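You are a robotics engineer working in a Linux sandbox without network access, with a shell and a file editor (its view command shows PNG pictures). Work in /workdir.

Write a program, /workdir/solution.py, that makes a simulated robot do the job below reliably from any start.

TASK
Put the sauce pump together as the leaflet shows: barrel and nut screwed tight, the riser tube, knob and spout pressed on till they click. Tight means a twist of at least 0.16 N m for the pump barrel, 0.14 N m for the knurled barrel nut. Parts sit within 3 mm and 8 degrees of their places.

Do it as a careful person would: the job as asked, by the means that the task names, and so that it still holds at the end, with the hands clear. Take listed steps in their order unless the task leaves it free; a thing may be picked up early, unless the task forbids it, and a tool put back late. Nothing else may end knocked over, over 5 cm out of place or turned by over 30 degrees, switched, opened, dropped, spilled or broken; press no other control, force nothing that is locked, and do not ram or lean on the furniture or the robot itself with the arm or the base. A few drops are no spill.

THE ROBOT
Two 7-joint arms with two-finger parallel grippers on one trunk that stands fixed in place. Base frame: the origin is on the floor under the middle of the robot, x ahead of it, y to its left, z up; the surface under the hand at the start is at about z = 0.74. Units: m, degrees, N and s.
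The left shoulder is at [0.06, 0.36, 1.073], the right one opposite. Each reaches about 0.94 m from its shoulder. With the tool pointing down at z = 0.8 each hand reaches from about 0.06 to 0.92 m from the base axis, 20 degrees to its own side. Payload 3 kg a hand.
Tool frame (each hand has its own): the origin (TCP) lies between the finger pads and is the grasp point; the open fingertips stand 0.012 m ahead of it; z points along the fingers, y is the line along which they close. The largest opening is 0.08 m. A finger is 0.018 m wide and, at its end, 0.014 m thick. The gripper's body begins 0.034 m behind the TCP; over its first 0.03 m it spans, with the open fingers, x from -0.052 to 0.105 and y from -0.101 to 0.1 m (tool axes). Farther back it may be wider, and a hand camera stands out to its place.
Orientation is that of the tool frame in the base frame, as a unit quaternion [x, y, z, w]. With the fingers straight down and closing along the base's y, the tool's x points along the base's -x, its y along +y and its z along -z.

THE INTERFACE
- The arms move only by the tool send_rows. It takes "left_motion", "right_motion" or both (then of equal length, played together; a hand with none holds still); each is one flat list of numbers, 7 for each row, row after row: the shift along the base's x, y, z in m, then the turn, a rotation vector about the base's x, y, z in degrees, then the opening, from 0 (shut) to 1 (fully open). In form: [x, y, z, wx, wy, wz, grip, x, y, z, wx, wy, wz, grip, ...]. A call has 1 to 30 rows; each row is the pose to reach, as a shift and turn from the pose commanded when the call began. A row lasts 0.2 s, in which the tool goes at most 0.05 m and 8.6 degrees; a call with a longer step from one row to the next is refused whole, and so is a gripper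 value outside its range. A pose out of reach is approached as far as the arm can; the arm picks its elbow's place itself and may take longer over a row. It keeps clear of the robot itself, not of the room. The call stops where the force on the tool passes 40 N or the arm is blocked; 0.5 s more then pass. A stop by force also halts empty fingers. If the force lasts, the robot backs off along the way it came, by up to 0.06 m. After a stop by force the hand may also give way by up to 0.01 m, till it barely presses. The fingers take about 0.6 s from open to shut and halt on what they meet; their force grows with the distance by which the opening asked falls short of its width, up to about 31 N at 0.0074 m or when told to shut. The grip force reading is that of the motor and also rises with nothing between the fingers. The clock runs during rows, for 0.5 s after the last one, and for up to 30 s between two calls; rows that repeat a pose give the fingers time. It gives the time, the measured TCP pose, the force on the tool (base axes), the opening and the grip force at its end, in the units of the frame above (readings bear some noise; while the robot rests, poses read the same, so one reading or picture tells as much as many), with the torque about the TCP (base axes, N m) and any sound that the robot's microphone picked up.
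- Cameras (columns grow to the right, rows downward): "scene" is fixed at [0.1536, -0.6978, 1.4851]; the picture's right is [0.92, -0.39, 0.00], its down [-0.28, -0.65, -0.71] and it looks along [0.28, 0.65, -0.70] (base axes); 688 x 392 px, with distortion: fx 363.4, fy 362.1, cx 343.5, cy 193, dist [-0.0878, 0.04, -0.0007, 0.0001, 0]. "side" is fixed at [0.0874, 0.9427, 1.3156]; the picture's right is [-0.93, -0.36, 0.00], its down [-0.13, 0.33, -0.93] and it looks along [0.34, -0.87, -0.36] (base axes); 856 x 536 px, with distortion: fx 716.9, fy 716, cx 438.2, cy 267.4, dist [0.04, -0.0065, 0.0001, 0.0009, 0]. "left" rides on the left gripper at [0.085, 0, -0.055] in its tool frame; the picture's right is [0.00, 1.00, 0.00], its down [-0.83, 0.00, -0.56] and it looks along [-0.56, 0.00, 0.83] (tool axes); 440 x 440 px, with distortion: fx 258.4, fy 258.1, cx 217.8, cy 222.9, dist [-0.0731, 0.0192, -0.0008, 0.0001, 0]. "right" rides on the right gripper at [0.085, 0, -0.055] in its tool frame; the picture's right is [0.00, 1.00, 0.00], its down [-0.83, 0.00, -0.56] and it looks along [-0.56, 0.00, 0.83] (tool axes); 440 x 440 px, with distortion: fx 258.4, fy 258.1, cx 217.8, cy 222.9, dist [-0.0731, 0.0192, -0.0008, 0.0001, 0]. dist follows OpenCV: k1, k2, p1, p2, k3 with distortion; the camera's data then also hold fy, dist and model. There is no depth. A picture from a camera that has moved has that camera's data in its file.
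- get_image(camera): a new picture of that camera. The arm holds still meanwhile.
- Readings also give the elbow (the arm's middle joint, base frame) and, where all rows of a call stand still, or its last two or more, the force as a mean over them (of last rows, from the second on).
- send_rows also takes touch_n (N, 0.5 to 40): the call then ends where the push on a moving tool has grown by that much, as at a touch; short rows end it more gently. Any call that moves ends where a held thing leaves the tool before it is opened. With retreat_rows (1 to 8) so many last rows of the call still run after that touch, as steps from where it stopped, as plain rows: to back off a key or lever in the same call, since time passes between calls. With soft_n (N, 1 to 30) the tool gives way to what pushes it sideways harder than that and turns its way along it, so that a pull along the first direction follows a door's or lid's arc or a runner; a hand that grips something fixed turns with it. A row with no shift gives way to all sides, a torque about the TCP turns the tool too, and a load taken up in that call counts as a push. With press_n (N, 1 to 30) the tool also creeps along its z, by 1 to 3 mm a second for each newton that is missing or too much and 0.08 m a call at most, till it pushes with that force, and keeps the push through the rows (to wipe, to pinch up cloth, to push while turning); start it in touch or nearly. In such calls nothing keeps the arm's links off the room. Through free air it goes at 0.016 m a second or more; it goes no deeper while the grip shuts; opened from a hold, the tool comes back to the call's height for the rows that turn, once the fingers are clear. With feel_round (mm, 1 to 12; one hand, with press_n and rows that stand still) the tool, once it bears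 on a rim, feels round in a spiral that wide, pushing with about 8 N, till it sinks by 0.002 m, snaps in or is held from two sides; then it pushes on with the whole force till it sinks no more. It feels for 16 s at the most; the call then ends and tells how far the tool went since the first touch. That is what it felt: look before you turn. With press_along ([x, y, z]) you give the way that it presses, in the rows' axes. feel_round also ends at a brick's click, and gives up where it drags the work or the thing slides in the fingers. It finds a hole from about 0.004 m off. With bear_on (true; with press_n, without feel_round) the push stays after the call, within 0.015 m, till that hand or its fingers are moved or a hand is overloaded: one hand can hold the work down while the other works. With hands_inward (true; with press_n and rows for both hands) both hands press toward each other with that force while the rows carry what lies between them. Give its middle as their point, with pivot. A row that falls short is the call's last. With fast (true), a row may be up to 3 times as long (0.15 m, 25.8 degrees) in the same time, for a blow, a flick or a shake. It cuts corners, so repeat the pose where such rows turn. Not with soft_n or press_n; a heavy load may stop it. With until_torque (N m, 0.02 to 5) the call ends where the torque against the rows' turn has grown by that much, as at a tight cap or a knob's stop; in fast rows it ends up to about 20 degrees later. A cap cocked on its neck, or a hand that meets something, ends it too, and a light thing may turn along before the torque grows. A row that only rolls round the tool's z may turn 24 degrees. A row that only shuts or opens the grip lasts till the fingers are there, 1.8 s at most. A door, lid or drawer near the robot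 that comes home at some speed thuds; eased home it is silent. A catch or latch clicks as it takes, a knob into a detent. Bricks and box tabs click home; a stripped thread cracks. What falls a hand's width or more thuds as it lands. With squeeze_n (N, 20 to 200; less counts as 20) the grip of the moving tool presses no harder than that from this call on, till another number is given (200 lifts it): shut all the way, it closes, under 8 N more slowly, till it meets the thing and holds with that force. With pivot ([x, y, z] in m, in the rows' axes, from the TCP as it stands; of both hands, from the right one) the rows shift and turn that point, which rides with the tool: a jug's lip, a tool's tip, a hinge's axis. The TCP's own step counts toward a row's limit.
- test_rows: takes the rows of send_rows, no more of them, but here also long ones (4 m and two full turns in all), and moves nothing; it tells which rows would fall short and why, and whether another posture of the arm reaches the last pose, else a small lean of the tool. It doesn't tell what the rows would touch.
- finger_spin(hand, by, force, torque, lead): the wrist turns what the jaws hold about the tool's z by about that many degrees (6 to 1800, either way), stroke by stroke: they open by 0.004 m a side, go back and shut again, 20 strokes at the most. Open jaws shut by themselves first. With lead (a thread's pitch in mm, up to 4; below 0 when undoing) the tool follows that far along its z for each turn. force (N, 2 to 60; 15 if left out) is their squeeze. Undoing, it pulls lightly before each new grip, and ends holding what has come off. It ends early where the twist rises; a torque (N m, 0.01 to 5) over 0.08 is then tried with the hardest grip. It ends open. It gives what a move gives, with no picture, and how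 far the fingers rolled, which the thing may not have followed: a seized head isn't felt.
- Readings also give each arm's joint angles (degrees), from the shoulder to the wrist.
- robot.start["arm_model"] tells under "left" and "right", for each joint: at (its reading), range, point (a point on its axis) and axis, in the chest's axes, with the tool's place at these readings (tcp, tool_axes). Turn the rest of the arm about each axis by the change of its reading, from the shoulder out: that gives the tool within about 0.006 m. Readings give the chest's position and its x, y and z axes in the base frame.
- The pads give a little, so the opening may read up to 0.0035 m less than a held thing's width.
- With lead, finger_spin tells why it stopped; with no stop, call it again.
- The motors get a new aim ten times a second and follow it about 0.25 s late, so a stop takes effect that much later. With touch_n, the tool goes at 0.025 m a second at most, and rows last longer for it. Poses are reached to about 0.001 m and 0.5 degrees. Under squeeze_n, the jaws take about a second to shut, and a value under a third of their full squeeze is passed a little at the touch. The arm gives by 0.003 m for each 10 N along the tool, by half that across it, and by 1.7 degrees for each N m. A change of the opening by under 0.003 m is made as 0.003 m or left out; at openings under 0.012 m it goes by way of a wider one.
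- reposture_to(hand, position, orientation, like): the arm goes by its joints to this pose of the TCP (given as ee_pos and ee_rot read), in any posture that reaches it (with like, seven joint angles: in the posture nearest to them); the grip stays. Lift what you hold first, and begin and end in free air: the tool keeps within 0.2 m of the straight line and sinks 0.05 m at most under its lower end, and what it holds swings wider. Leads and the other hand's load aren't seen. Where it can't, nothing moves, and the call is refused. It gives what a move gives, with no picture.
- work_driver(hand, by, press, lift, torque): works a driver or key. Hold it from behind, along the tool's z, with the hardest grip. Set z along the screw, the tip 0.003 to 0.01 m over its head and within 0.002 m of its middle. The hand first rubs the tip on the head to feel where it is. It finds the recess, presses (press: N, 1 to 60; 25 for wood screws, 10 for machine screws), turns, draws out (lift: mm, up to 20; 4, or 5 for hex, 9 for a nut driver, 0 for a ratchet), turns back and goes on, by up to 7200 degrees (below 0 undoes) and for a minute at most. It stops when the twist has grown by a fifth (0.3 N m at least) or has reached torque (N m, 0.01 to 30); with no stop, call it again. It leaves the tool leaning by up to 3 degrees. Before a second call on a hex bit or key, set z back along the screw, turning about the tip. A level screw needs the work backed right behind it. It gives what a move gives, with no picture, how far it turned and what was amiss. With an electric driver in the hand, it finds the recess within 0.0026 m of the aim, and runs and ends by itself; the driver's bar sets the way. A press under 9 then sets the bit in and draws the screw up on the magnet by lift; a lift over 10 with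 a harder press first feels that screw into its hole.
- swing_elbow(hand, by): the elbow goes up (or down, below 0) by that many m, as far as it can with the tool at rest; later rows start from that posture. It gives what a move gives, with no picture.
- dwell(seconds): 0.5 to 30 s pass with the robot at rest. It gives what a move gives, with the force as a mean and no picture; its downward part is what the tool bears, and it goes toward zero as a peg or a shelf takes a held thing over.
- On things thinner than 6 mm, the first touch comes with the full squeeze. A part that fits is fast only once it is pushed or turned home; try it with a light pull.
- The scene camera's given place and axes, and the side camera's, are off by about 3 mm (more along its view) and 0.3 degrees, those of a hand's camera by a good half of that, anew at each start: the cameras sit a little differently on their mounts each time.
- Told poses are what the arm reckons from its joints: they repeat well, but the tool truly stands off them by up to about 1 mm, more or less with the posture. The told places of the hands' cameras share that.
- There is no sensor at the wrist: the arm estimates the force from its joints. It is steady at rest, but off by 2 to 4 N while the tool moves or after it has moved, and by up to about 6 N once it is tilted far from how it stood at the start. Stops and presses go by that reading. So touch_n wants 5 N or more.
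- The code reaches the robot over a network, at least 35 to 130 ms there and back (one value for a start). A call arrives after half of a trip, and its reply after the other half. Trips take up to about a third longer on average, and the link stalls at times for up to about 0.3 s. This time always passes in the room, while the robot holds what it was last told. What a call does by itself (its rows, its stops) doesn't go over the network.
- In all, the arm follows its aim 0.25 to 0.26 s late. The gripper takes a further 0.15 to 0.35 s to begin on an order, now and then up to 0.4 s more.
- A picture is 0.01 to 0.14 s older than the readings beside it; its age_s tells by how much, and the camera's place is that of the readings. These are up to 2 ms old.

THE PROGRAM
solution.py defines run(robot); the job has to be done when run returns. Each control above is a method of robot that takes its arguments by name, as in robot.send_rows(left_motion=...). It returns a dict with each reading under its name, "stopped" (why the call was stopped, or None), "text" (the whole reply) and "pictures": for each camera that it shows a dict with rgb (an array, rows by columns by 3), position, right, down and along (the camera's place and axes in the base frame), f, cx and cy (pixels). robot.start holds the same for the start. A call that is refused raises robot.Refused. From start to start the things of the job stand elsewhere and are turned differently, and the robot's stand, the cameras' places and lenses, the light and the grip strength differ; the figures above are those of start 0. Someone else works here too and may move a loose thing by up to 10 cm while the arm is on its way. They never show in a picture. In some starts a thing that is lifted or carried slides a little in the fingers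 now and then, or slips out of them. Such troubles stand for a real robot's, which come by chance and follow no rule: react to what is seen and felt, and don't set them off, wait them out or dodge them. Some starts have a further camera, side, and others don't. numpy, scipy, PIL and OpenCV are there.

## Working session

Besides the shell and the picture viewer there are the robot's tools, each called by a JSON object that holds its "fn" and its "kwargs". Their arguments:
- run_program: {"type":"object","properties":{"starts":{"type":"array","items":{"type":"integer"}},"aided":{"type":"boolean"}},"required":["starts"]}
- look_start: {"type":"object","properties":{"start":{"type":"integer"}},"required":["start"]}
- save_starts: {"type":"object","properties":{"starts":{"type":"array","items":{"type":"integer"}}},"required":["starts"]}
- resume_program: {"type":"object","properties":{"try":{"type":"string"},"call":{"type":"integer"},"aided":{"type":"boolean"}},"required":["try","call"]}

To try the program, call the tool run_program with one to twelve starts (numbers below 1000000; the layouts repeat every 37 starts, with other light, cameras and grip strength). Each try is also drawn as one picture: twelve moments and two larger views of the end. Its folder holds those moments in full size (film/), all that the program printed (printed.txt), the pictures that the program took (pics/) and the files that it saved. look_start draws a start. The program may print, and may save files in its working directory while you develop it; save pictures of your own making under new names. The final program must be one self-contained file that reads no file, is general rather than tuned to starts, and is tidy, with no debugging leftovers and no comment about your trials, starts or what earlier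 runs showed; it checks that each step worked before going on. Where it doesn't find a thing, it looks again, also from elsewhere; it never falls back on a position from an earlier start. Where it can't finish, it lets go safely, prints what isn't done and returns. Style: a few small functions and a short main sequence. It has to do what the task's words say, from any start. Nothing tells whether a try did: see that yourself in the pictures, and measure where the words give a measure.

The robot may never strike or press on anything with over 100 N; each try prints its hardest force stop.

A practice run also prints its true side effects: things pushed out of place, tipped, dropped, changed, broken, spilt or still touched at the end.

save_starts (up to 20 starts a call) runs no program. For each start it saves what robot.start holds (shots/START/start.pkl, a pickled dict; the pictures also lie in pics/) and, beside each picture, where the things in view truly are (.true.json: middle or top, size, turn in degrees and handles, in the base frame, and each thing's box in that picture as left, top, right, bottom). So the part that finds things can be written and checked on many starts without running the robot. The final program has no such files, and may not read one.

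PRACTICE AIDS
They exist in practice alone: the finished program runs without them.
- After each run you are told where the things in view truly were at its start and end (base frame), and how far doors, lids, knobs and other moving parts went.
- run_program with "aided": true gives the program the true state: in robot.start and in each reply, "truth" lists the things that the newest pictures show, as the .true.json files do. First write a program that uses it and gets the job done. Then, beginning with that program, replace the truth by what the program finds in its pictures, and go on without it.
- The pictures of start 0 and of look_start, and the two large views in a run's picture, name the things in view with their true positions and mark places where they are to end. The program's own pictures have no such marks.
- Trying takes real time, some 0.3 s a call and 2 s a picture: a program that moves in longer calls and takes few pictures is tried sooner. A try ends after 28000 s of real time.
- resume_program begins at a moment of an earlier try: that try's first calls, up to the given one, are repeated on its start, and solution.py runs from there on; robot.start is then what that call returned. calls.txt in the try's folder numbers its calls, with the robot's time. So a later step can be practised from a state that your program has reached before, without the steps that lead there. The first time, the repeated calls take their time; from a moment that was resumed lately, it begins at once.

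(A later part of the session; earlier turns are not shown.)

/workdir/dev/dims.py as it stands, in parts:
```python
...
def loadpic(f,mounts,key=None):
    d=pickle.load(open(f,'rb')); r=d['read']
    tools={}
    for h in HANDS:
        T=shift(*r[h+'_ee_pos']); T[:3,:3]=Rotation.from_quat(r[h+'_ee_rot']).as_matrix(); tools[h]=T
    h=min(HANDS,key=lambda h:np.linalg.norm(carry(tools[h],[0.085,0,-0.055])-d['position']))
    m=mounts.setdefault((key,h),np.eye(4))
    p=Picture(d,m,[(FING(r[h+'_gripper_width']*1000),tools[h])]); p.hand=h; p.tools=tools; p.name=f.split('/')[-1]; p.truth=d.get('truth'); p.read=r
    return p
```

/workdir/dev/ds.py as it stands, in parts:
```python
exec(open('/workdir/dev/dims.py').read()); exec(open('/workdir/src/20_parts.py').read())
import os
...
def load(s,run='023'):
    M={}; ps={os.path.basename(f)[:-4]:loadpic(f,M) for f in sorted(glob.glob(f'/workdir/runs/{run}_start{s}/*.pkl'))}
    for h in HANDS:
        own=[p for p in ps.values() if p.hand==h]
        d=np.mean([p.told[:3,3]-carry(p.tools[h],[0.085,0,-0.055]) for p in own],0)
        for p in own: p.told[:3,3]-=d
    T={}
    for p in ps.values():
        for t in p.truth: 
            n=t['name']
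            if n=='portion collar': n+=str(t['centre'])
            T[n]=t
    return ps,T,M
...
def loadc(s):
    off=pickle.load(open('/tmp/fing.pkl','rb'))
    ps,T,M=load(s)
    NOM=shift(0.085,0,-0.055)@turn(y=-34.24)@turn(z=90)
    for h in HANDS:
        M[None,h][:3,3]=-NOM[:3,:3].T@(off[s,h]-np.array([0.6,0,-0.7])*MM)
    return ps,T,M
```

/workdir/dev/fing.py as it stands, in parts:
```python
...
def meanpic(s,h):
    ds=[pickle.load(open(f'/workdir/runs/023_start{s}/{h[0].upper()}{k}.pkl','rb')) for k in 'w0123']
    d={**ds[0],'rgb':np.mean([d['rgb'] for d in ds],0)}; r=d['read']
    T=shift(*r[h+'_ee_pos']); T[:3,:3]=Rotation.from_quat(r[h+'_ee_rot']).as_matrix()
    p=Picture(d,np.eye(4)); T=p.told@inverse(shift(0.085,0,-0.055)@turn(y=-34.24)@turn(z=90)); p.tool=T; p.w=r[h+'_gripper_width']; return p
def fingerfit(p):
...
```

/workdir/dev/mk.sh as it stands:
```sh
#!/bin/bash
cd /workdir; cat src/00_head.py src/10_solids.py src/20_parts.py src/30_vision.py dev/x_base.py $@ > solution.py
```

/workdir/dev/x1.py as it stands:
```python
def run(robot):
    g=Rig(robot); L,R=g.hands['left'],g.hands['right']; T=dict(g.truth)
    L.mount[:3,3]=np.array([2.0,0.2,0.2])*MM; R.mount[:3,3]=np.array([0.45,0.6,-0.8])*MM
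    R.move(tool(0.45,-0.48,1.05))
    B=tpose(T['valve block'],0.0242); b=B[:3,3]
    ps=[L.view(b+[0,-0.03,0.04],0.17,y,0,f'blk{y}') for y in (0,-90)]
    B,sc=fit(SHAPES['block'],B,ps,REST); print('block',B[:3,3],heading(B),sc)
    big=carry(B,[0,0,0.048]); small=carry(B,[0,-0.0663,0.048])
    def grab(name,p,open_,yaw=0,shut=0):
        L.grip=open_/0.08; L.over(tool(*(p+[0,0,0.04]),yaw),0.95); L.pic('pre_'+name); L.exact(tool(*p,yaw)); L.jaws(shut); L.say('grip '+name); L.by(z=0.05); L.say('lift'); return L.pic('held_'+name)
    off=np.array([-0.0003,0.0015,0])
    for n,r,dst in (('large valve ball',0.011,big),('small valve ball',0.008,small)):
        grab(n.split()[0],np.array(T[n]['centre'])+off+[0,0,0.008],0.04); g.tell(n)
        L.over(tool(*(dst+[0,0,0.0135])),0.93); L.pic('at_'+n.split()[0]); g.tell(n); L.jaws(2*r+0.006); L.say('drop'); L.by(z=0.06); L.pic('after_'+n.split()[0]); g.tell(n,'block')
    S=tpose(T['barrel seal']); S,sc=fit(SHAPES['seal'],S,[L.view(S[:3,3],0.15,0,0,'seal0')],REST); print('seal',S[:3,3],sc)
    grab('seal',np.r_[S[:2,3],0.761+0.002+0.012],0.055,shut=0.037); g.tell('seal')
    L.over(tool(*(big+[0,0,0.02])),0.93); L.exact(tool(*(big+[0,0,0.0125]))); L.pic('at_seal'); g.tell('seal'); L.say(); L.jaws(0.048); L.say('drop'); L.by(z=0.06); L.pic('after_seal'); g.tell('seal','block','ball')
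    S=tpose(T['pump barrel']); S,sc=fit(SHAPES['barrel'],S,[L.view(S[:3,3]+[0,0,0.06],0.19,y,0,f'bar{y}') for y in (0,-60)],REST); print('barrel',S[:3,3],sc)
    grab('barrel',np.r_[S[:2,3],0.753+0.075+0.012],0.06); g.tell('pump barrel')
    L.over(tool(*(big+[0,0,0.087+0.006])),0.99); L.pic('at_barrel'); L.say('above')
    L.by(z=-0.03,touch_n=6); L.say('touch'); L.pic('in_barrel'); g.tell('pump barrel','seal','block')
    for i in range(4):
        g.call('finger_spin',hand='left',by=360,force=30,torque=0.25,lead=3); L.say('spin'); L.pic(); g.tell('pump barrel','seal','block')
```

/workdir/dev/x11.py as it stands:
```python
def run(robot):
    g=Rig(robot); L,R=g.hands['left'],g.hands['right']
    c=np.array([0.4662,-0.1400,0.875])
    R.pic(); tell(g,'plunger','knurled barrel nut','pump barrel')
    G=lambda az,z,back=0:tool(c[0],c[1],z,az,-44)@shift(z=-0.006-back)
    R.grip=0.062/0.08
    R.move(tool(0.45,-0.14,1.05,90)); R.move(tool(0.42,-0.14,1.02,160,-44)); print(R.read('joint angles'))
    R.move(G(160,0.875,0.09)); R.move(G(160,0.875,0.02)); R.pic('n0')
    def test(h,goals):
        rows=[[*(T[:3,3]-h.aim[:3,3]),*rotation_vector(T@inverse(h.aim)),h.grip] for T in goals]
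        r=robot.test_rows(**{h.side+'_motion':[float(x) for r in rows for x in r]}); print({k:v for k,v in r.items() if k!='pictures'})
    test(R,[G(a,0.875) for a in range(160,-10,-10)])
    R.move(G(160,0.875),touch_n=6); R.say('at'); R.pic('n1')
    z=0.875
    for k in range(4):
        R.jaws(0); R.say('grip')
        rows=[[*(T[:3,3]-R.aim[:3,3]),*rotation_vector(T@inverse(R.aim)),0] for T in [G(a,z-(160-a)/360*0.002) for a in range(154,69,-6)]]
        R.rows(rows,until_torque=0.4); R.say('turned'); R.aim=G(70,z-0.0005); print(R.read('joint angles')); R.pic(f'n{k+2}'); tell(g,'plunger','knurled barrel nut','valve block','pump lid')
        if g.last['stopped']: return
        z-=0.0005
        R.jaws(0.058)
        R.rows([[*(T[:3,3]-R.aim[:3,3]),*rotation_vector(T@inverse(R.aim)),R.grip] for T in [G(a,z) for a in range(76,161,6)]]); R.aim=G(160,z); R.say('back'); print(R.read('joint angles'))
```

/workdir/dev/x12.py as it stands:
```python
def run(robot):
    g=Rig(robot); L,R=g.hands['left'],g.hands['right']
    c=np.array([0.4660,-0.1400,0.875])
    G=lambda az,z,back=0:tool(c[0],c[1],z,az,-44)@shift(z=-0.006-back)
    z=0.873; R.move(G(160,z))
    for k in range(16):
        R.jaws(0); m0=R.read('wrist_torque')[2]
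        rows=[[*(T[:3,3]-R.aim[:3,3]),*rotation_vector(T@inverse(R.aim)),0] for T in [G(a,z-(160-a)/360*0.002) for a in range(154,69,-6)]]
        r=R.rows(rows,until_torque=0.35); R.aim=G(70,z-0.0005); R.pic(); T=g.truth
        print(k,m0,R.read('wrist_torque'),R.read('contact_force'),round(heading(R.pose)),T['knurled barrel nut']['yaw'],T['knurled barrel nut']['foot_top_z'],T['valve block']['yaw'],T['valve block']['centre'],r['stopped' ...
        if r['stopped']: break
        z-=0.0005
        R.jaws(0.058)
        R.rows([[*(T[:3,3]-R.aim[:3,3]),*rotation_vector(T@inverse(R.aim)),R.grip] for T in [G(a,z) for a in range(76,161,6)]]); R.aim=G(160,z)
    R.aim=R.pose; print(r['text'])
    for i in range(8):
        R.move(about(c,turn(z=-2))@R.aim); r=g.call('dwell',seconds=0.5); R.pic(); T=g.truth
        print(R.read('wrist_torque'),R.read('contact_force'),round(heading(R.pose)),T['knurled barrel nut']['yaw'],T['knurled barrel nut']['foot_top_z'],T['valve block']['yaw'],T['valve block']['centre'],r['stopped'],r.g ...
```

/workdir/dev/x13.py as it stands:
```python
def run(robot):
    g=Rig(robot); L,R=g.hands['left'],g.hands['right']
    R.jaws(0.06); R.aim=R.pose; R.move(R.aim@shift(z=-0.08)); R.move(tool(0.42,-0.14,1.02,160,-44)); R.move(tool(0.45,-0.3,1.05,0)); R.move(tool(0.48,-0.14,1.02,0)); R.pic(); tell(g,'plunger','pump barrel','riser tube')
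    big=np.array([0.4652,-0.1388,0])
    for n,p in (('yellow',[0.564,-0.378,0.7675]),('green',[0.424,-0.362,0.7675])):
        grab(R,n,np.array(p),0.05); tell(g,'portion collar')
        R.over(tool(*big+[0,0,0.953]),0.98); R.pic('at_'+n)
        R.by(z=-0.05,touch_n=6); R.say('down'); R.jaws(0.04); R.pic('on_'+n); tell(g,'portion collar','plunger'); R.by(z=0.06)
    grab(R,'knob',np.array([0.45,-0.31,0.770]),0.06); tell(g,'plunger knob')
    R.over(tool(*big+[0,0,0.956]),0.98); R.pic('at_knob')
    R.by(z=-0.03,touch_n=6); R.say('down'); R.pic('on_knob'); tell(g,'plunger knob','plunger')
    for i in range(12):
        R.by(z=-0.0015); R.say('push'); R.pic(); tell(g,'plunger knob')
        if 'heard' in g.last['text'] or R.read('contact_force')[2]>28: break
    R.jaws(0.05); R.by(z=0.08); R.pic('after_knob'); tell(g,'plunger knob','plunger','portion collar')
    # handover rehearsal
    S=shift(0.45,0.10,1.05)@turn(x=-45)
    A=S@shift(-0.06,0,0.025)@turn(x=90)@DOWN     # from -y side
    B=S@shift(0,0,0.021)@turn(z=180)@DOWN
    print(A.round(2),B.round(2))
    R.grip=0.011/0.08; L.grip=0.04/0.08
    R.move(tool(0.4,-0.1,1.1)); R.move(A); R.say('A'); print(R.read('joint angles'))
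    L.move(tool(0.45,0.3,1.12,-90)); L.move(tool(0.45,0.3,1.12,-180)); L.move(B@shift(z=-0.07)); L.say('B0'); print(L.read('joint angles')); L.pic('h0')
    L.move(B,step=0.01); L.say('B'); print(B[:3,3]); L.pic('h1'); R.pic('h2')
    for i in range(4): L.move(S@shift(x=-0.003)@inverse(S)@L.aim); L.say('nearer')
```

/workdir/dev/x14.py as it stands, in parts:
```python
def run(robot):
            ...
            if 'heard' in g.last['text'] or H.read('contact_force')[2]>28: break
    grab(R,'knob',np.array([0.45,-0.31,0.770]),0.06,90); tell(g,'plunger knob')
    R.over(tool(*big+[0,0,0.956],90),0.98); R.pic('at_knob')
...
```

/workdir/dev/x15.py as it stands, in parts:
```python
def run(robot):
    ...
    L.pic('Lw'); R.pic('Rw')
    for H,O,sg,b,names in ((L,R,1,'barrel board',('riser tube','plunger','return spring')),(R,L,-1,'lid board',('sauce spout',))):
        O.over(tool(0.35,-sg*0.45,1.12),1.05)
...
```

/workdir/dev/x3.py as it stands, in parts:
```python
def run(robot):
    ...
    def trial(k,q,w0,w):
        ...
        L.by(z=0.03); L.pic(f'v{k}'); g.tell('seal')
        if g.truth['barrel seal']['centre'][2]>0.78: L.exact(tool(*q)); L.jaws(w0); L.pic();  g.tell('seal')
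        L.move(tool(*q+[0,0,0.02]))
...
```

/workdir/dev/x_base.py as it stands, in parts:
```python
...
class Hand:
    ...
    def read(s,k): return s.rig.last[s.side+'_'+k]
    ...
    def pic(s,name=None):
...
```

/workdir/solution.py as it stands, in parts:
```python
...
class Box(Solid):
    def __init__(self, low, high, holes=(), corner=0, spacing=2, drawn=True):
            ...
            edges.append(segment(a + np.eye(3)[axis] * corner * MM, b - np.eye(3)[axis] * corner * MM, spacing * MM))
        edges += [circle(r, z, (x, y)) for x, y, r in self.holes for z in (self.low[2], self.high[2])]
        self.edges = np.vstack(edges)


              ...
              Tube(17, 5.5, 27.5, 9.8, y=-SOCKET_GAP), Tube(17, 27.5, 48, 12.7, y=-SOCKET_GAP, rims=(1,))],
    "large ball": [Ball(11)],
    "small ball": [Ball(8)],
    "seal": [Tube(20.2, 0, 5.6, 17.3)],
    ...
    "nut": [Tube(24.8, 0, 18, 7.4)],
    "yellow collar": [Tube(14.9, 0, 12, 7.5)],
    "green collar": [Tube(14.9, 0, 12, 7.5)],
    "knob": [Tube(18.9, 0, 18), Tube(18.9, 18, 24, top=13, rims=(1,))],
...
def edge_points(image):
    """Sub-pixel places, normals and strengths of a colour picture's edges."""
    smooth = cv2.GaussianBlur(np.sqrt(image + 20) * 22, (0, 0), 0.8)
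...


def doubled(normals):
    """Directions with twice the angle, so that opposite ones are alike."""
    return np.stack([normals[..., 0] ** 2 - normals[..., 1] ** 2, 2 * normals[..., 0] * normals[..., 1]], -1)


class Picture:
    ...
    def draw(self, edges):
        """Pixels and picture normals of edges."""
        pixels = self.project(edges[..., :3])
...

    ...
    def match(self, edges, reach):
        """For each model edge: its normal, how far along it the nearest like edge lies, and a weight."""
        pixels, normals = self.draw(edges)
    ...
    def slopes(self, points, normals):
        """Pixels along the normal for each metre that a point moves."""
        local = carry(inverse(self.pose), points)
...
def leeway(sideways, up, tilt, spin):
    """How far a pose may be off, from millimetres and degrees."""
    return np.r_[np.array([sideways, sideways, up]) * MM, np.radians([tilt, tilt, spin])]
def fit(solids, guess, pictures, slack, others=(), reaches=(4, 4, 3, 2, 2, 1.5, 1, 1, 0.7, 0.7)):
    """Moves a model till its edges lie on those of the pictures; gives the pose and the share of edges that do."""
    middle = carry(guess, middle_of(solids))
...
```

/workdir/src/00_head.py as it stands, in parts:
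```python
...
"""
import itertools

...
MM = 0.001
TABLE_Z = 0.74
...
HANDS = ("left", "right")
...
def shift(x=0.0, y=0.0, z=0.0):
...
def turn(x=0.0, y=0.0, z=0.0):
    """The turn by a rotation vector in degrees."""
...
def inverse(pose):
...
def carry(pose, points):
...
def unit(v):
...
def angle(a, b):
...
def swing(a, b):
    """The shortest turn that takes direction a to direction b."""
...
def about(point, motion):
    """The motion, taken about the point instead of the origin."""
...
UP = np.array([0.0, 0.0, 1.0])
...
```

```bash
cd /workdir && mkdir -p old && cp -r src old/src_v0 && python3 - <<'E'
import re
s=open('src/10_solids.py').read()
# hull points and sketches
s=s.replace('''        edges += [circle(r, z, (x, y)) for x, y, r in self.holes for z in (self.low[2], self.high[2])]
        self.edges = np.vstack(edges)
''','''        edges += [circle(r, z, (x, y)) for x, y, r in self.holes for z in (self.low[2], self.high[2])]
        self.edges, self.corners = np.vstack(edges), np.array(list(itertools.product(*zip(self.low, self.high))))
''')
open('src/10_solids.py','w').write(s)
E
cat > src/10_solids.py <<'E'


# ---------------------------------------------------------------- solids
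# An edge is a row of point, tangent and bulge. A crease has no bulge; the flank of something
# round lies on its axis and is seen that far to the side of it.

def circle(radius, z, centre=(0, 0), spacing=2 * MM):
    a = np.linspace(0, 2 * np.pi, max(10, int(2 * np.pi * radius / spacing)), endpoint=False)
    c, s = np.cos(a), np.sin(a)
    return np.c_[centre[0] + radius * c, centre[1] + radius * s, z + 0 * a, -s, c, 0 * a, 0 * a]


def segment(a, b, spacing=2 * MM):
    a, b = np.asarray(a, float), np.asarray(b, float)
    count = max(1, int(np.linalg.norm(b - a) / spacing))
    share = (np.arange(count)[:, None] + 0.5) / count
    return np.c_[a + share * (b - a), np.tile(unit(b - a), (count, 1)), np.zeros(count)]


def flanks(axis, radius):
    """The two edges of something round about that axis."""
    return np.vstack([np.c_[axis[:, :6], np.broadcast_to(side * radius, len(axis))] for side in (1, -1)])


def carry_edges(pose, edges):
    return np.c_[carry(pose, edges[:, :3]), edges[:, 3:6] @ pose[:3, :3].T, edges[:, 6]]


def within_planes(start, way, low, high):
    """The stretch of each ray that lies between two planes."""
    way = np.where(abs(way) < 1e-9, 1e-9, way)
    a, b = (low - start) / way, (high - start) / way
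    return np.minimum(a, b), np.maximum(a, b)


def within_cylinder(start, way, radius):
    """The stretch of each ray that lies in an upright, endless cylinder."""
    a = (way ** 2).sum(1) + 1e-12
    middle = -(start * way).sum(1) / a
    half = np.sqrt(np.maximum(middle ** 2 - ((start ** 2).sum(1) - radius ** 2) / a, 0))
    return middle - half, middle + half


class Solid:
    """A box or cylinder with upright holes, in its own frame. Subclasses take millimetres."""
    frame, holes, radius, edges = np.eye(4), (), None, np.zeros((0, 7))

    def at(self, x=0, y=0, z=0, turned=np.eye(4)):
        self.frame = shift(x * MM, y * MM, z * MM) @ turned
        return self

    def hides(self, start, way, reach):
        """Which rays pass through the material."""
        inset = 0.25 * MM
        near, far = within_planes(start, way, self.low + inset, self.high - inset)
        near, far = np.maximum(near.max(1), 0), np.minimum(far.min(1), reach)
        if self.radius:
            enter, leave = within_cylinder(start[:, :2], way[:, :2], self.radius - inset)
            near, far = np.maximum(near, enter), np.minimum(far, leave)
        length = far - near
        for x, y, r in self.holes:
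            enter, leave = within_cylinder(start[:, :2] - (x, y), way[:, :2], r + inset)
            length = length - np.maximum(np.minimum(far, leave) - np.maximum(near, enter), 0)
        return length > 1e-5

    def distance(self, points):
        """Distance from the material, below zero inside it."""
        gap = np.maximum(self.low - points, points - self.high)
        if self.radius:
            gap = np.c_[np.hypot(points[:, 0], points[:, 1]) - self.high[0], gap[:, 2]]
        for x, y, r in self.holes:
            gap[:, 0] = np.maximum(gap[:, 0], r - np.hypot(points[:, 0] - x, points[:, 1] - y))
        return np.linalg.norm(np.maximum(gap, 0), axis=1) + np.minimum(gap.max(1), 0)

    def outline(self, eye):
        """The edges where that eye sees them."""
        points, tangents, bulge = self.edges[:, :3], self.edges[:, 3:6], self.edges[:, 6:]
        aside = np.cross(tangents, eye - points)
        ratio = np.clip(bulge / (np.linalg.norm(aside, axis=1, keepdims=True) + 1e-9), -1, 1)
        aside = unit(aside)
        seen = points + bulge * (aside * np.sqrt(1 - ratio ** 2) + ratio * np.cross(aside, tangents))
        return np.c_[seen, tangents, 0 * bulge][abs(ratio[:, 0]) < 1]

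    def skin(self, spacing):
        """Points all over the surface."""
        axes = [np.linspace(a, b, int(np.ceil((b - a) / spacing)) + 1) for a, b in zip(self.low, self.high)]
        grid = np.stack(np.meshgrid(*axes), -1).reshape(-1, 3)
        points = grid[((grid == self.low) | (grid == self.high)).any(1)]
        if self.radius:
            points[:, :2] /= np.maximum(np.hypot(*points[:, :2].T) / self.high[0], 1)[:, None]
        return carry(self.frame, points)


class Box(Solid):
    def __init__(self, low, high, holes=(), corner=0, spacing=2, drawn=True):
        self.low, self.high, self.holes = np.array(low) * MM, np.array(high) * MM, np.array(holes) * MM
        self.corners = np.array(list(itertools.product(*zip(self.low, self.high))))
        edges = [circle(r, z, (x, y)) for x, y, r in self.holes for z in (self.low[2], self.high[2])]
        for axis, i, j in itertools.product(range(2 if corner else 3), range(2), range(2)) if drawn else ():
            a, b = (np.where(np.roll([end, i, j], axis), self.high, self.low) for end in (0, 1))
            edges.append(segment(a + np.eye(3)[axis] * corner * MM, b - np.eye(3)[axis] * corner * MM, spacing * MM))
        self.edges = np.vstack([self.edges, *edges])


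class Tube(Solid):
    """A cylinder or cone from z0 to z1; rims tells which of its ends show as edges."""

    def __init__(self, radius, z0, z1, bore=0, top=None, rims=(0, 1)):
        radii, ends = np.array([radius, top or radius]) * MM, np.array([z0, z1]) * MM
        self.radius, self.holes = radii.min(), [(0, 0, bore * MM)] if bore else ()
        self.low, self.high = np.r_[-radii.max(), -radii.max(), ends[0]], np.r_[radii.max(), radii.max(), ends[1]]
        self.corners = np.vstack([circle(r, z)[:, :3] for r, z in zip(radii, ends)])
        axis = segment(UP * ends[0], UP * ends[1])
        sides = [] if top else [flanks(axis, self.radius)]
        self.edges = np.vstack(sides + [circle(r, ends[i]) for i in rims for r in (radii[i], bore * MM) if r])


def pipe(a, b, radius, rims=()):
    """A rod between two points."""
    way = np.subtract(b, a)
    return Tube(radius, 0, np.linalg.norm(way), rims=rims).at(*a, swing(UP, way))


class Ball(Tube):
    def __init__(self, radius):
        super().__init__(radius, 0, 2 * radius)
        self.edges = circle(self.radius, self.radius, spacing=MM)
        self.edges[:, :2], self.edges[:, 6] = 0, self.radius
        self.corners = UP * self.radius + self.radius * unit(self.skin(4 * MM) - UP * self.radius)

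    def hides(self, start, way, reach):
        offset = start - UP * self.radius
        nearest = np.clip(-(offset * way).sum(1), 0, reach)
        return np.linalg.norm(offset + nearest[:, None] * way, axis=1) < self.radius - 0.25 * MM

    def outline(self, eye):
        offset = eye - UP * self.radius
        ratio = self.radius / np.linalg.norm(offset)
        rim = circle(self.radius * np.sqrt(1 - ratio ** 2), self.radius * ratio, spacing=MM)
        return carry_edges(shift(z=self.radius) @ swing(UP, offset), rim)


class Coil(Tube):
    def __init__(self, radius, wire, height, turns):
        super().__init__(radius, 0, height)
        a, middle = np.linspace(0, 2 * np.pi * turns, 20 * turns), (radius - wire) * MM
        path = np.c_[middle * np.cos(a), middle * np.sin(a), np.linspace(wire, height - wire, len(a)) * MM]
        windings = [np.c_[path, unit(np.gradient(path, axis=0)), 0 * a], circle(middle, path[0, 2]), circle(middle, path[-1, 2])]
        self.edges = flanks(np.vstack(windings), wire * MM)

    def hides(self, start, way, reach):
        return np.zeros(len(start), bool)


class Drawing(Box):
    """A box that is known by the lines on it rather than by its own edges."""

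    def __init__(self, low, high, lines, spacing):
        super().__init__(low, high, drawn=False)
        self.edges = np.vstack([segment(np.array(a) * MM, np.array(b) * MM, spacing * MM) for a, b in lines])


def hidden(points, eye, bodies):
    """Which points the bodies, as (solids, pose) pairs, hide from the eye."""
    reach = np.linalg.norm(eye - points, axis=1)
    way, covered = (eye - points) / reach[:, None], np.zeros(len(points), bool)
    for solids, pose in bodies:
        for solid in solids:
            back = inverse(pose @ solid.frame)
            covered |= solid.hides(carry(back, points), way @ back[:3, :3].T, reach)
    return covered


def outline_of(solids, pose, eye):
    frames = [pose @ solid.frame for solid in solids]
    return np.vstack([carry_edges(frame, solid.outline(carry(inverse(frame), eye))) for solid, frame in zip(solids, frames)])


def corners_of(solids):
    return np.vstack([carry(solid.frame, solid.corners) for solid in solids])


def middle_of(solids):
    corners = corners_of(solids)
    return (corners.min(0) + corners.max(0)) / 2
E
cat > src/20_parts.py <<'E'


# ---------------------------------------------------------------- the things, in millimetres, each from the middle of its foot

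SOCKET_GAP = 66.3
SLAB = ((-155, -110, 0), (155, 110, 12.5))
LEAFLET_GRID = ([((0, y, 14.5), (0, y, 275.5)) for y in range(-200, 201, 80)]
                + [((0, -200, z), (0, 200, z)) for z in (14.5, 101.5, 188.5, 275.5)])
SHAPES = {
    "barrel board": [Box(*SLAB, spacing=4), Tube(7.7, 13, 21, 4.8, rims=(1,)).at(-115, 0), Tube(7.7, 13, 21, 4.8, rims=(1,)).at(-115, -70),
                     Tube(18.4, 13, 20.5, rims=(1,)).at(-110, 68), Tube(15.3, 20.5, 24, rims=(1,)).at(-110, 68),
                     Tube(10.9, 13, 27, rims=(1,)).at(-19.5, -50), Tube(15.2, 13, 27, rims=(1,)).at(100, 60),
                     Tube(15.8, 13, 35, 11.6, rims=(1,)).at(100, -50)],
    "lid board": [Box(*SLAB, spacing=4), Tube(5, 13, 21, rims=(1,)).at(-85, -75), Tube(5.5, 13, 24, rims=(1,)).at(0, -75),
                  Box((60, -63, 13), (140, -57, 25)), Box((60, 56, 13), (140, 62, 25))],
    "leaflet": [Drawing((0, -210, 0), (4, 210, 308), LEAFLET_GRID, 6).at(turned=turn(y=30))],
    "block": [Box((-50, -99.2, 0), (50, 50.8, 5.5), corner=12), Box((-8.8, -49, 5.5), (8.8, -26, 23.3)),
              Tube(26.8, 5.5, 28.5, 12.7), Tube(26.8, 28.5, 48, 22.1, rims=(1,)),
              Tube(17, 5.5, 27.5, 9.8).at(y=-SOCKET_GAP), Tube(17, 27.5, 48, 12.7, rims=(1,)).at(y=-SOCKET_GAP)],
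    "large ball": [Ball(11)],
    "small ball": [Ball(8)],
    "seal": [Tube(20.2, 0, 5.6, 17.3)],
    "barrel": [Tube(19.9, 0, 70, 16.8, rims=(0,)), Tube(25.9, 70, 73, 16.8), Tube(20, 73, 89, 16.8)],
    "riser": [Tube(10.9, 0, 76), Tube(15.9, 76, 79.5), Tube(10.9, 79.5, 125), Tube(6.8, 125, 137, 4.7)],
    "lid": [Box((-48.2, -104.2, 0), (48.2, 45.8, 2.5), [(0, 0, 20.8), (0, -SOCKET_GAP, 11.8)]),
            Box((-50.7, -104.2, 0), (-48.2, 45.8, 13.7)), Box((48.2, -104.2, 0), (50.7, 45.8, 13.7))],
    "spring": [Coil(16, 1.2, 55, 7)],
    "plunger": [Tube(16.4, 0, 12.3), Tube(6.9, 12.3, 96), Tube(3.9, 96, 107.5)],
    "nut": [Tube(24.8, 0, 18, 7.4)],
    "yellow collar": [Tube(14.9, 0, 12, 7.5)],
    "green collar": [Tube(14.9, 0, 12, 7.5)],
    "knob": [Tube(18.9, 0, 18), Tube(18.9, 18, 24, top=13, rims=(1,))],
    "spout": [Tube(11.9, 0, 24, 7.8, rims=(0,)), Tube(11.9, 24, 28, top=8), pipe((-11, 0, 20.1), (-73, 0, 28.8), 5.6),
              pipe((-73, 0, 28.8), (-84, 0, 21.7), 5.6), pipe((-84, 0, 21.7), (-84.5, 0, 6.7), 5.6, rims=(1,))],
}

CAMERA = shift(0.085, 0, -0.055) @ turn(y=-34.24) @ turn(z=90)
PAD_LINES = [((9.3, 1, 9.13), (9.3, 12.3, 9.13)), ((9.3, 2, -5.72), (9.3, 7.5, -5.72)), ((9.3, 9.12, -4.7), (9.17, 9.12, 7.9)),
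             ((9.3, 14, -4.7), (9.12, 14, 7.9)), ((-8.1, 1.5, -5.79), (-8.1, 7, -5.79)), ((-7, 8.2, -5.72), (8.3, 8.2, -5.72))]
PAD_EDGES = [Drawing((0, 0, 0), (0, 0, 0), [[(x, side * (40 + y), z) for x, y, z in line] for line in PAD_LINES for side in (1, -1)], 1)]
PALM = [Box((-21, -102, -66), (21, 102, -34)), Box((-31, -102, -100), (31, 102, -66)), Box((-52, -17, -83), (-21, 17, -43)),
        Box((68, -15, -88), (108, 15, -48)), Box((21, -15, -100), (90, 15, -75)), Tube(45, -260, -100), Box((-25, 0, -150), (25, 90, -110))]


def fingers(width, extra=0):
    """The fingers in the tool frame at that opening, grown by extra millimetres."""
    inner = width / MM / 2
    steps = ((9, 0, 14, -6, 12), (10.5, 3, 19, -18, -6), (10.5, 7, 26, -34, -18))
    return [Box((-x - extra, inner + near - extra, z0 - extra), (x + extra, inner + far + extra, z1 + extra), drawn=False).at(turned=turn(z=side))
            for x, near, far, z0, z1 in steps for side in (0, 180)]
E
cat > src/30_vision.py <<'E'


# ---------------------------------------------------------------- seeing

def edge_points(image):
    """Sub-pixel places, normals and strengths of a colour picture's edges."""
    smooth = cv2.GaussianBlur(np.sqrt(image + 20) * 22, (0, 0), 0.8)
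    gx, gy = (cv2.Scharr(smooth, cv2.CV_32F, dx, 1 - dx) / 32 for dx in (1, 0))
    a, b = (gx * gx - gy * gy).mean(2), 2 * (gx * gy).mean(2)
    strength, direction = np.sqrt(np.hypot(a, b)), np.arctan2(b, a) / 2
    nx, ny = np.cos(direction), np.sin(direction)
    v, u = np.indices(strength.shape, np.float32)
    ahead, behind = (cv2.remap(strength, u + s * nx, v + s * ny, cv2.INTER_CUBIC) for s in (1, -1))
    floor = max(1.2, 3 * np.percentile(strength, 35))
    peak = (strength > floor) & (strength >= ahead) & (strength > behind)
    offset = (ahead - behind)[peak] / (2 * (2 * strength - ahead - behind)[peak])
    normals = np.c_[nx[peak], ny[peak]]
    return np.c_[u[peak], v[peak]] + offset[:, None] * normals, normals, np.minimum(strength[peak] / (2 * floor), 1)


def doubled(normals):
    """Directions with twice the angle, so that opposite ones are alike."""
    return np.stack([normals[..., 0] ** 2 - normals[..., 1] ** 2, 2 * normals[..., 0] * normals[..., 1]], -1)


class Picture:
    """An undistorted picture with its edges and the camera's pose; blockers are bodies in its way."""
    TWIST = 3.0

    def __init__(self, data, pose, blockers=()):
        self.pose, self.blockers = pose, list(blockers)
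        self.focal, self.centre = data["f"], np.array([data["cx"], data["cy"]])
        lens = np.array([[data["f"], 0, data["cx"]], [0, data.get("fy", data["f"]), data["cy"]], [0, 0, 1]])
        ideal = np.array([[data["f"], 0, data["cx"]], [0, data["f"], data["cy"]], [0, 0, 1]])
        self.size = np.array(data["rgb"].shape[1::-1])
        maps = cv2.initUndistortRectifyMap(lens, np.array(data.get("dist", np.zeros(5)), float), None, ideal, tuple(self.size), cv2.CV_32FC1)
        self.image = cv2.remap(data["rgb"].astype(np.float32), *maps, cv2.INTER_CUBIC, borderMode=cv2.BORDER_REPLICATE).clip(0, 255)
        self.points, self.normals, self.strengths = edge_points(self.image)
        self.tree = cKDTree(np.c_[self.points, self.TWIST * doubled(self.normals)])

    def project(self, points):
        local = carry(inverse(self.pose), points)
        return self.focal * local[..., :2] / np.maximum(local[..., 2:], 1e-3) + self.centre

    def shows(self, pixels, margin=3):
        return ((pixels > margin) & (pixels < self.size - 1 - margin)).all(-1)

    def sample(self, layer, points):
        """What a layer over the picture holds where the points are seen, and which of them are in the picture."""
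        pixels = self.project(points)
        u, v = np.clip(pixels.round(), 0, self.size - 1).astype(int).T
        return layer[v, u], self.shows(pixels)

    def draw(self, edges):
        """Pixels and picture normals of edges."""
        pixels = self.project(edges[:, :3])
        along = unit(self.project(edges[:, :3] + 1e-4 * edges[:, 3:6]) - pixels)
        return pixels, along[:, ::-1] * (1, -1)

    def edges_of(self, solids, pose, others=()):
        """The edges of a body that this picture should show."""
        eye = self.pose[:3, 3]
        edges = outline_of(solids, pose, eye)
        edges = edges[self.shows(self.project(edges[:, :3]))]
        return edges[~hidden(edges[:, :3], eye, [(solids, pose), *self.blockers, *others])]

    def cover(self, bodies):
        """The pixels that bodies take up."""
        mask = np.zeros(self.size[::-1], np.uint8)
        for solids, pose in bodies:
            for solid in solids:
                points = carry(pose, solid.skin(10 * MM))
                pixels = self.project(points[carry(inverse(self.pose), points)[:, 2] > 0.02])
                if len(pixels) > 2:
                    cv2.fillConvexPoly(mask, cv2.convexHull(pixels.round().astype(np.int32)), 1)
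        return mask

    def colour(self, name):
        red, green, blue = cv2.split(cv2.GaussianBlur(self.image, (0, 0), 1) + 4)
        return {"blue": (blue > 1.35 * red) & (blue > 1.1 * green),
                "red": (red > 1.6 * green) & (red > 1.5 * blue),
                "yellow": (green > 1.7 * blue) & (red > 0.95 * green),
                "green": (green > 1.4 * red) & (green > 1.15 * blue),
                "black": (blue < 1.35 * red) & (red + green + blue < 0.6 * np.percentile(red + green + blue, 80))}[name]

    def match(self, edges, reach):
        """For each model edge: its normal, how far along it the nearest like edge lies, and a weight."""
        pixels, normals = self.draw(edges)
        _, nearest = self.tree.query(np.c_[pixels, self.TWIST * doubled(normals)])
        offset = self.points[nearest] - pixels
        across = (offset * normals).sum(1)
        aside = np.maximum(np.sqrt(np.maximum((offset ** 2).sum(1) - across ** 2, 0)) - 1, 0)
        skew = 1 - (self.normals[nearest] * normals).sum(1) ** 2
        weight = self.strengths[nearest] * np.exp(-(across ** 2 + aside ** 2) / (2 * reach ** 2) - skew / 0.1)
        return normals, across, weight

    def slopes(self, points, normals):
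        """Pixels along the normal for each metre that a point moves."""
        local = carry(inverse(self.pose), points)
        depth = local[:, 2:]
        return self.focal / depth * np.c_[normals, -(normals * local[:, :2]).sum(1, keepdims=True) / depth] @ self.pose[:3, :3].T


def nudge(step):
    return shift(*step[:3]) @ turn(*np.degrees(step[3:]))


def leeway(sideways, up, tilt, spin):
    """How far a pose may be off, from millimetres and degrees."""
    return np.r_[np.array([sideways, sideways, up]) * MM, np.radians([tilt, tilt, spin])]


def fit(solids, guess, pictures, slack, others=(), reaches=(4, 4, 3, 2, 2, 1.5, 1, 1, 0.7, 0.7)):
    """Moves a model till its edges lie on those of the pictures; gives the pose and the share of edges that do."""
    middle = carry(guess, middle_of(solids))
    pose, total = guess, np.zeros(6)
    for index, reach in enumerate(reaches):
        if index % 3 == 0:
            own = [carry_edges(inverse(pose), picture.edges_of(solids, pose, others)) for picture in pictures]
        stiffness, pull = np.diag(slack ** -2), -total / slack ** 2
        for picture, edges in zip(pictures, own):
            edges = carry_edges(pose, edges)
            normals, across, weight = picture.match(edges, reach)
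            slope = picture.slopes(edges[:, :3], normals)
            rows = np.c_[slope, np.cross(edges[:, :3] - middle - total[:3], slope)]
            stiffness, pull = stiffness + 0.3 * (rows.T * weight) @ rows, pull + 0.3 * (rows.T * weight) @ across
        step = np.linalg.solve(stiffness, pull)
        pose, total = about(middle + total[:3], nudge(step)) @ pose, total + step
    return pose, agreement(solids, pose, pictures, others)


def agreement(solids, pose, pictures, others=()):
    weights = np.concatenate([picture.match(picture.edges_of(solids, pose, others), 0.8)[2] for picture in pictures])
    return weights.sum() / (len(weights) + 10)
E
cat > src/35_search.py <<'E'


# ---------------------------------------------------------------- searching

class Clues:
    """The edges of a picture that no known body accounts for, as a map of their nearness for each direction."""
    DIRECTIONS, UNSEEN = 12, 0.08

    def __init__(self, picture, known, boards, colour=None):
        self.picture = picture
        self.unseen = grow(picture.cover(picture.blockers + known), 2)
        self.unseen[[0, -1]] = self.unseen[:, [0, -1]] = True
        drawn = np.zeros_like(self.unseen)
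        for solids, pose in boards:
            u, v = picture.project(picture.edges_of(solids, pose)[:, :3]).round().astype(int).T
            drawn[v, u] = True
        wanted = ~self.unseen & ~grow(drawn, 2)
        if colour:
            wanted = ~self.unseen & grow(picture.colour(colour), 3)
        u, v = np.clip(picture.points.round(), 0, picture.size - 1).astype(int).T
        keep = wanted[v, u] & (picture.strengths > 0.6)
        direction = np.arctan2(picture.normals[:, 1], picture.normals[:, 0]) / np.pi * self.DIRECTIONS
        self.gaps = np.empty((self.DIRECTIONS, *wanted.shape), np.float32)
        for index in range(self.DIRECTIONS):
            alike = keep & (abs((direction - index + self.DIRECTIONS / 2) % self.DIRECTIONS - self.DIRECTIONS / 2) < 1.1)
            blank = np.ones(wanted.shape, np.uint8)
            blank[v[alike], u[alike]] = 0
            self.gaps[index] = cv2.distanceTransform(blank, cv2.DIST_L2, 3)
        self.nearness = {}

    def rate(self, edges, poses, reach):
        """For each pose, how much nearer its edges lie to like ones of the picture than chance would have it."""
        if reach not in self.nearness:
            near = np.exp(-np.minimum(self.gaps / reach, 9) ** 2 / 2)
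            self.nearness[reach] = np.where(self.unseen, np.float32(self.UNSEEN), near - cv2.blur(near.mean(0), (9, 9)))
        picture, edges = self.picture, edges.astype(np.float32)
        local = (inverse(picture.pose) @ poses).astype(np.float32)
        x, y, z = (local[:, i, :3] @ edges[:, :3].T + local[:, i, 3:] for i in range(3))
        tx, ty, tz = (local[:, i, :3] @ edges[:, 3:6].T for i in range(3))
        z = np.maximum(z, np.float32(0.01))
        normal = np.arctan2(x * tz - tx * z, ty * z - y * tz)
        scale = np.float32(picture.focal) / z
        u, v = (np.clip(scale * (a + edges[:, 6] * b) + np.float32(c + 0.5), 0, int(n - 1)).astype(np.int32)
                for a, b, c, n in zip((x, y), (np.cos(normal), np.sin(normal)), picture.centre, picture.size))
        direction = (normal * np.float32(self.DIRECTIONS / np.pi) + np.float32(self.DIRECTIONS + 0.5)).astype(np.int32) % self.DIRECTIONS
        return self.nearness[reach][direction, v, u].mean(1)


def grow(mask, pixels):
    return cv2.dilate(mask.astype(np.uint8), cv2.getStructuringElement(cv2.MORPH_ELLIPSE, (2 * pixels + 1,) * 2)) > 0


def resting_poses(solids, rests, clues, centre, span, random, count):
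    """Poses in which a thing may lie round the centre, where the pictures show something."""
    corners, middle = corners_of(solids), middle_of(solids)
    steps = np.arange(-span, span, 4 * MM)
    grid = np.stack(np.meshgrid(centre[0] + steps, centre[1] + steps, 0), -1).reshape(-1, 3)
    poses = []
    for roll, level in rests:
        lying = turn(x=roll) @ shift(*-middle)
        lying = shift(z=TABLE_Z + level * MM - carry(lying, corners)[:, 2].min()) @ lying
        places, votes, views = grid + carry(lying, middle), 0, 0
        for clue in clues:
            gap, shown = clue.picture.sample(np.where(clue.unseen, np.nan, clue.gaps.min(0)), places)
            pixels = np.ptp(corners, axis=0).min() / 2 * clue.picture.focal / np.linalg.norm(places - clue.picture.pose[:3, 3], axis=1)
            votes, views = votes + (shown & (gap < pixels + 4)), views + (shown & ~np.isnan(gap))
        places = grid[(votes >= 2) & (votes > 0.7 * views)]
        if len(places):
            batch = np.tile(np.eye(4), (count // len(rests), 1, 1))
            batch[:, :3, :3] = Rotation.from_rotvec(np.outer(random.uniform(0, 2 * np.pi, len(batch)), UP)).as_matrix()
            batch[:, :3, 3] = random.choice(places, len(batch)) + random.uniform(-2 * MM, 2 * MM, (len(batch), 3)) * (1, 1, 0)
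            poses.append(batch @ lying)
    return np.concatenate(poses) if poses else np.zeros((0, 4, 4))


def best_of(poses, scores, middle, count, crowd):
    """The best poses, with no more than a crowd of them at any one place."""
    order = np.argsort(-scores)[:20 * count]
    cells = np.round((poses[order, :2, :3] @ middle + poses[order, :2, 3]) / (15 * MM)).astype(int)
    taken, chosen = collections.Counter(), []
    for index, cell in zip(order, map(tuple, cells)):
        taken[cell] += 1
        if taken[cell] <= crowd:
            chosen.append(index)
    return poses[chosen[:count]]


def search(solids, rests, clues, centre, span, count=60000):
    """The likeliest poses of a thing: random resting poses are rated, and the better ones varied again and again."""
    random, middle = np.random.default_rng(0), middle_of(solids)
    edges = np.vstack([carry_edges(solid.frame, solid.edges) for solid in solids])
    size = np.linalg.norm(np.ptp(corners_of(solids), axis=0)) / 2
    poses = resting_poses(solids, rests, clues, centre, span, random, count)
    for reach, points, keep, spread in ((4, 24, 2000, 3), (3, 40, 800, 2.5), (3, 60, 400, 2), (2, 90, 200, 1.5), (1.5, 120, 100, 1), (1.5, 150, 4, 0)):
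        if not len(poses):
            break
        some = edges[np.linspace(0, len(edges) - 1, points).astype(int)]
        scores = sum(clue.rate(some, poses, reach) for clue in clues)
        poses = best_of(poses, scores, middle, keep, max(1, keep // 20))
        if spread:
            poses = np.concatenate([poses, varied(np.repeat(poses, 9, 0), middle, spread * MM, spread * MM / size, random)])
    return poses


def varied(poses, middle, distance, radians, random):
    changes = np.tile(np.eye(4), (len(poses), 1, 1))
    changes[:, :3, :3] = Rotation.from_rotvec(random.normal(0, radians, (len(poses), 3))).as_matrix()
    changes[:, :3, 3] = random.normal(0, distance, (len(poses), 3))
    return poses @ shift(*middle) @ changes @ shift(*-middle)
E
sed -i 's/^import itertools/import collections\nimport itertools/' src/00_head.py
cat > dev/lib.py <<'E'
import pickle,sys,glob,os,time
sys.path.insert(0,'/workdir/dev')
from sheet import sheet
SRC=os.environ.get('SRC','[0-3]*')
exec(''.join(open(f).read() for f in sorted(glob.glob(f'/workdir/src/{SRC}.py'))))
STARTS=[38,40,45,47,54,57,59,65,39,41,42,43]
def overlay(pic,bodies,s=3,crop=None,pad=12):
    im=cv2.resize(cv2.cvtColor(pic.image.astype(np.uint8),cv2.COLOR_RGB2BGR),None,fx=s,fy=s,interpolation=cv2.INTER_CUBIC)
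    allp=[]
    for k,(sol,pose) in enumerate(bodies):
        e=pic.edges_of(sol,pose,[b for j,b in enumerate(bodies) if j!=k])
        if not len(e): continue
        px,n=pic.draw(e); w=pic.match(e,0.8)[2]
        if crop is None or k in crop: allp.append(px)
        for p,ww in zip(px,w):
            cv2.circle(im,tuple(np.round(((p+0.5)*s-0.5)*4).astype(int)),4,(0,255,0) if ww>0.4 else (0,0,255),-1,cv2.LINE_AA,2)
    if crop is not None and allp:
        a=np.vstack(allp); lo=np.maximum(a.min(0)-pad,0); hi=a.max(0)+pad
        im=im[int(lo[1]*s):int(hi[1]*s),int(lo[0]*s):int(hi[0]*s)]
    return im
def fitbox(im,w,h):
    k=min(w/im.shape[1],h/im.shape[0]); return cv2.resize(im,None,fx=k,fy=k,interpolation=cv2.INTER_AREA)
def toolof(r,h):
    T=shift(*r[h+'_ee_pos']); T[:3,:3]=Rotation.from_quat(r[h+'_ee_rot']).as_matrix(); return T
def toldof(d):
    T=shift(*d['position']); T[:3,:3]=Rotation.from_matrix(np.c_[d['right'],d['down'],d['along']]).as_matrix(); return T
def loadc(s,run='023'):
    off=pickle.load(open('/tmp/fing.pkl','rb')); ps={}; T={}
    ds={os.path.basename(f)[:-4]:pickle.load(open(f,'rb')) for f in sorted(glob.glob(f'/workdir/runs/{run}_start{s}/*.pkl'))}
    for h in HANDS:
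        own={k:d for k,d in ds.items() if np.linalg.norm(carry(toolof(d['read'],h),CAMERA[:3,3])-d['position'])<0.01}
        w=np.mean([d['position']-carry(toolof(d['read'],h),CAMERA[:3,3]) for d in own.values()],0)
        M=shift(*-CAMERA[:3,:3].T@(off[s,h]-np.array([0.6,0,-0.7])*MM))
        for k,d in own.items():
            ps[k]=Picture(d,shift(*-w)@toldof(d)@M,[(fingers(d['read'][h+'_gripper_width'],1.5),toolof(d['read'],h))])
            for t in d['truth']: T[t['name']+(str(t['centre']) if t['name']=='portion collar' else '')]=t
    return ps,T
TN={'block':'valve block','large ball':'large valve ball','small ball':'small valve ball','seal':'barrel seal','barrel':'pump barrel','riser':'riser tube','lid':'pump lid','spring':'return spring','plunger':'plunger','nut':'knurled barrel nut','knob':'plunger knob','spout':'sauce spout','yellow collar':'portion collar','green collar':'portion collar'}
def versus(n,P,T):
    c=carry(P,middle_of(SHAPES[n])); l=[t for t in T if t['name']==TN[n]]
    if not l: return None
    t=min(l,key=lambda t:np.linalg.norm(c-t['centre']))
    return (c-t['centre'])*1000,angle(P[:3,2],UP),t['tilt']
def rectify(p,F,x0,x1,y0,y1,res=0.001):
    X,Y=np.meshgrid(np.arange(x0,x1,res),np.arange(y0,y1,res))
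    uv=p.project(carry(F,np.stack([X,Y,0*X],-1))).astype(np.float32)
    return cv2.cvtColor(cv2.remap(p.image,uv[...,0],uv[...,1],cv2.INTER_CUBIC).clip(0,255).astype(np.uint8),cv2.COLOR_RGB2BGR)
E
cp /tmp/fing.pkl dev/fing.pkl
cat > /tmp/s1.py <<'E'
exec(open('/workdir/dev/lib.py').read())
LEV=(0,6,13)
R=lambda rolls,levels=LEV:[(r,l) for r in rolls for l in levels]
RESTS={'block':R((0,),(0,)),'barrel':R((0,90),(0,13)),'riser':R((0,80,90,100),(0,13)),'plunger':R((0,96),(0,13)),'spring':R((0,90),(0,13)),'seal':R((0,),(0,13,21)),
 'large ball':R((0,),(0,13,20)),'small ball':R((0,),(0,13,19)),'lid':R((0,),(0,13,25)),'nut':R((0,),(0,13)),'knob':R((0,35),(0,13)),'yellow collar':R((0,45,90),(0,13)),'green collar':R((0,45,90),(0,13)),'spout':R((0,60,90,120,180,240,270,300),(0,10))}
COL={'seal':'red','knob':'black','yellow collar':'yellow','green collar':'green'}
for s in map(int,sys.argv[1:]):
    ps,T=loadc(s); K={}; B={}
    t=T['sauce pump leaflet']; LF=(SHAPES['leaflet'],shift(*t['centre'][:2],0.74)@turn(z=t['yaw']+90)@shift(x=-0.0995))
    for b in ('barrel board','lid board'): t=T[b]; B[b]=(SHAPES[b],shift(*t['centre'][:2],0.74)@turn(z=t['yaw']+90))
    for h,b,names in (('L','barrel board',('block','seal','barrel','riser','plunger','spring','large ball','small ball')),('R','lid board',('yellow collar','green collar','knob','lid','nut','spout'))):
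        pics=[ps[h+k] for k in 'w0123']
        for n in names:
            t0=time.time(); known=[LF]+list(K.values())
            clues=[Clues(p,known,list(B.values()),COL.get(n)) for p in pics]; t1=time.time()
            c=search(SHAPES[n],RESTS[n],clues,B[b][1][:3,3],0.33); t2=time.time()
            r=sorted((fit(SHAPES[n],P,pics,leeway(3,3,6,6),known,reaches=(2,2,1.5,1,1,0.7)) for P in c),key=lambda r:-r[1])
            if not r: print(s,n,'NONE'); continue
            K[n]=(SHAPES[n],r[0][0]); e,ti,tt=versus(n,r[0][0],T.values())
            print(s,f'{n:14s}',e.round(1),round(ti),tt,[(round(float(a),2),int(np.linalg.norm(versus(n,P,T.values())[0]))) for P,a in r],f'{t1-t0:.1f} {t2-t1:.1f} {time.time()-t2:.1f}','BAD' if np.linalg.norm(e)>4 else '')
E
python3 /tmp/s1.py 45 38
```

```text
45 block          [ 0.3 -0.8 -1.4] 1 0 [(0.55, 1), (0.55, 2)] 0.2 1.2 0.2 
45 seal           [0.2 0.1 0.1] 2 0 [(0.67, 0), (0.53, 2)] 0.2 0.7 0.1 
45 barrel         [-0.2  0.1 -0. ] 1 0 [(0.5, 0), (0.5, 0), (0.38, 3)] 0.1 0.9 0.2 
45 riser          [-258.7   -4.8   43.1] 3 86 [(0.25, 262), (0.2, 263), (0.16, 58), (0.15, 65)] 0.2 1.0 0.3 BAD
45 plunger        [ 0.5 -0.7  1.6] 0 0 [(0.58, 1), (0.52, 2), (0.44, 4)] 0.1 0.9 0.2 
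45 spring         [-169.4 -131.1   -4.2] 34 0 [(0.2, 214), (0.16, 56), (0.16, 58), (0.14, 63)] 0.2 0.9 0.3 BAD
45 large ball     [ 1.   0.3 -6.8] 35 0 [(0.44, 6), (0.12, 226), (0.11, 234), (0.11, 241)] 0.1 0.8 0.1 BAD
45 small ball     [-214.7  197.1   -7.5] 33 0 [(0.18, 291), (0.17, 283), (0.13, 280), (0.13, 271)] 0.1 0.8 0.1 BAD
45 yellow collar  [-0.1  0.3  0.9] 2 0 [(0.72, 0), (0.72, 0), (0.55, 3)] 0.2 0.9 0.1 
45 green collar   [ 0.9  0.4 -0. ] 41 35 [(0.58, 0), (0.44, 1)] 0.2 0.8 0.1 
45 knob           [ 1.  -0.2  1.2] 34 34 [(0.57, 1), (0.37, 267)] 0.2 0.8 0.1 
45 lid            [-0.3  0.5  0.2] 0 0 [(0.69, 0), (0.62, 3)] 0.1 0.8 0.4 
45 nut            [-0.1  0.3  0.5] 1 0 [(0.75, 0), (0.75, 0)] 0.1 0.9 0.1 
45 spout          [ 1.   0.1 -1.1] 83 90 [(0.36, 1), (0.35, 4)] 0.2 1.1 0.1 
38 block          [ 0.6 -1.  -1. ] 0 0 [(0.59, 1), (0.52, 1)] 0.2 1.1 0.2 
38 seal           [-0.1 -0.4 -0.7] 1 0 [(0.72, 0), (0.62, 2)] 0.2 0.8 0.1 
38 barrel         [ 0.4 -0.4 -0.6] 0 0 [(0.57, 0), (0.57, 0), (0.45, 2)] 0.1 0.9 0.2 
38 riser          [ 0.3 -0.6 -0.3] 0 0 [(0.55, 0), (0.51, 0), (0.27, 136), (0.21, 135)] 0.1 0.9 0.2 
38 plunger        [-0.   0.  -0.1] 0 0 [(0.65, 0), (0.64, 0), (0.42, 4)] 0.1 0.9 0.2 
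38 spring         [ 1.4  0.2 -1.9] 88 90 [(0.39, 2), (0.34, 10), (0.17, 113), (0.17, 111)] 0.2 0.9 0.3 
38 large ball     [ -2.3 -72.  -13.5] 50 0 [(0.45, 73), (0.45, 73), (0.14, 389), (0.1, 376)] 0.2 0.9 0.1 BAD
38 small ball     [209.1  25.6 -11.7] 54 0 [(0.34, 210), (0.19, 366), (0.19, 369), (0.13, 326)] 0.2 0.9 0.1 BAD
38 yellow collar  [-2.5 -0.9 -0.5] 79 90 [(0.44, 2), (0.44, 2), (0.41, 3), (0.41, 3)] 0.2 0.8 0.2 
38 green collar   [ 0.1 -0.7 -0.6] 1 0 [(0.74, 0), (0.74, 0)] 0.2 0.9 0.1 
38 knob           [-0.1 -1.1 -0.2] 1 0 [(0.71, 1), (0.71, 1)] 0.2 1.0 0.1 
38 lid            [-1.   0.   0.3] 1 0 [(0.59, 1), (0.59, 1)] 0.2 0.9 0.4 
38 nut            [-0.2 -0.3 -1.1] 2 0 [(0.66, 1), (0.66, 1)] 0.2 0.8 0.1 
38 spout          [ 0.5 -0.8  0.7] 69 73 [(0.39, 1), (0.38, 1)] 0.1 1.0 0.1 
```

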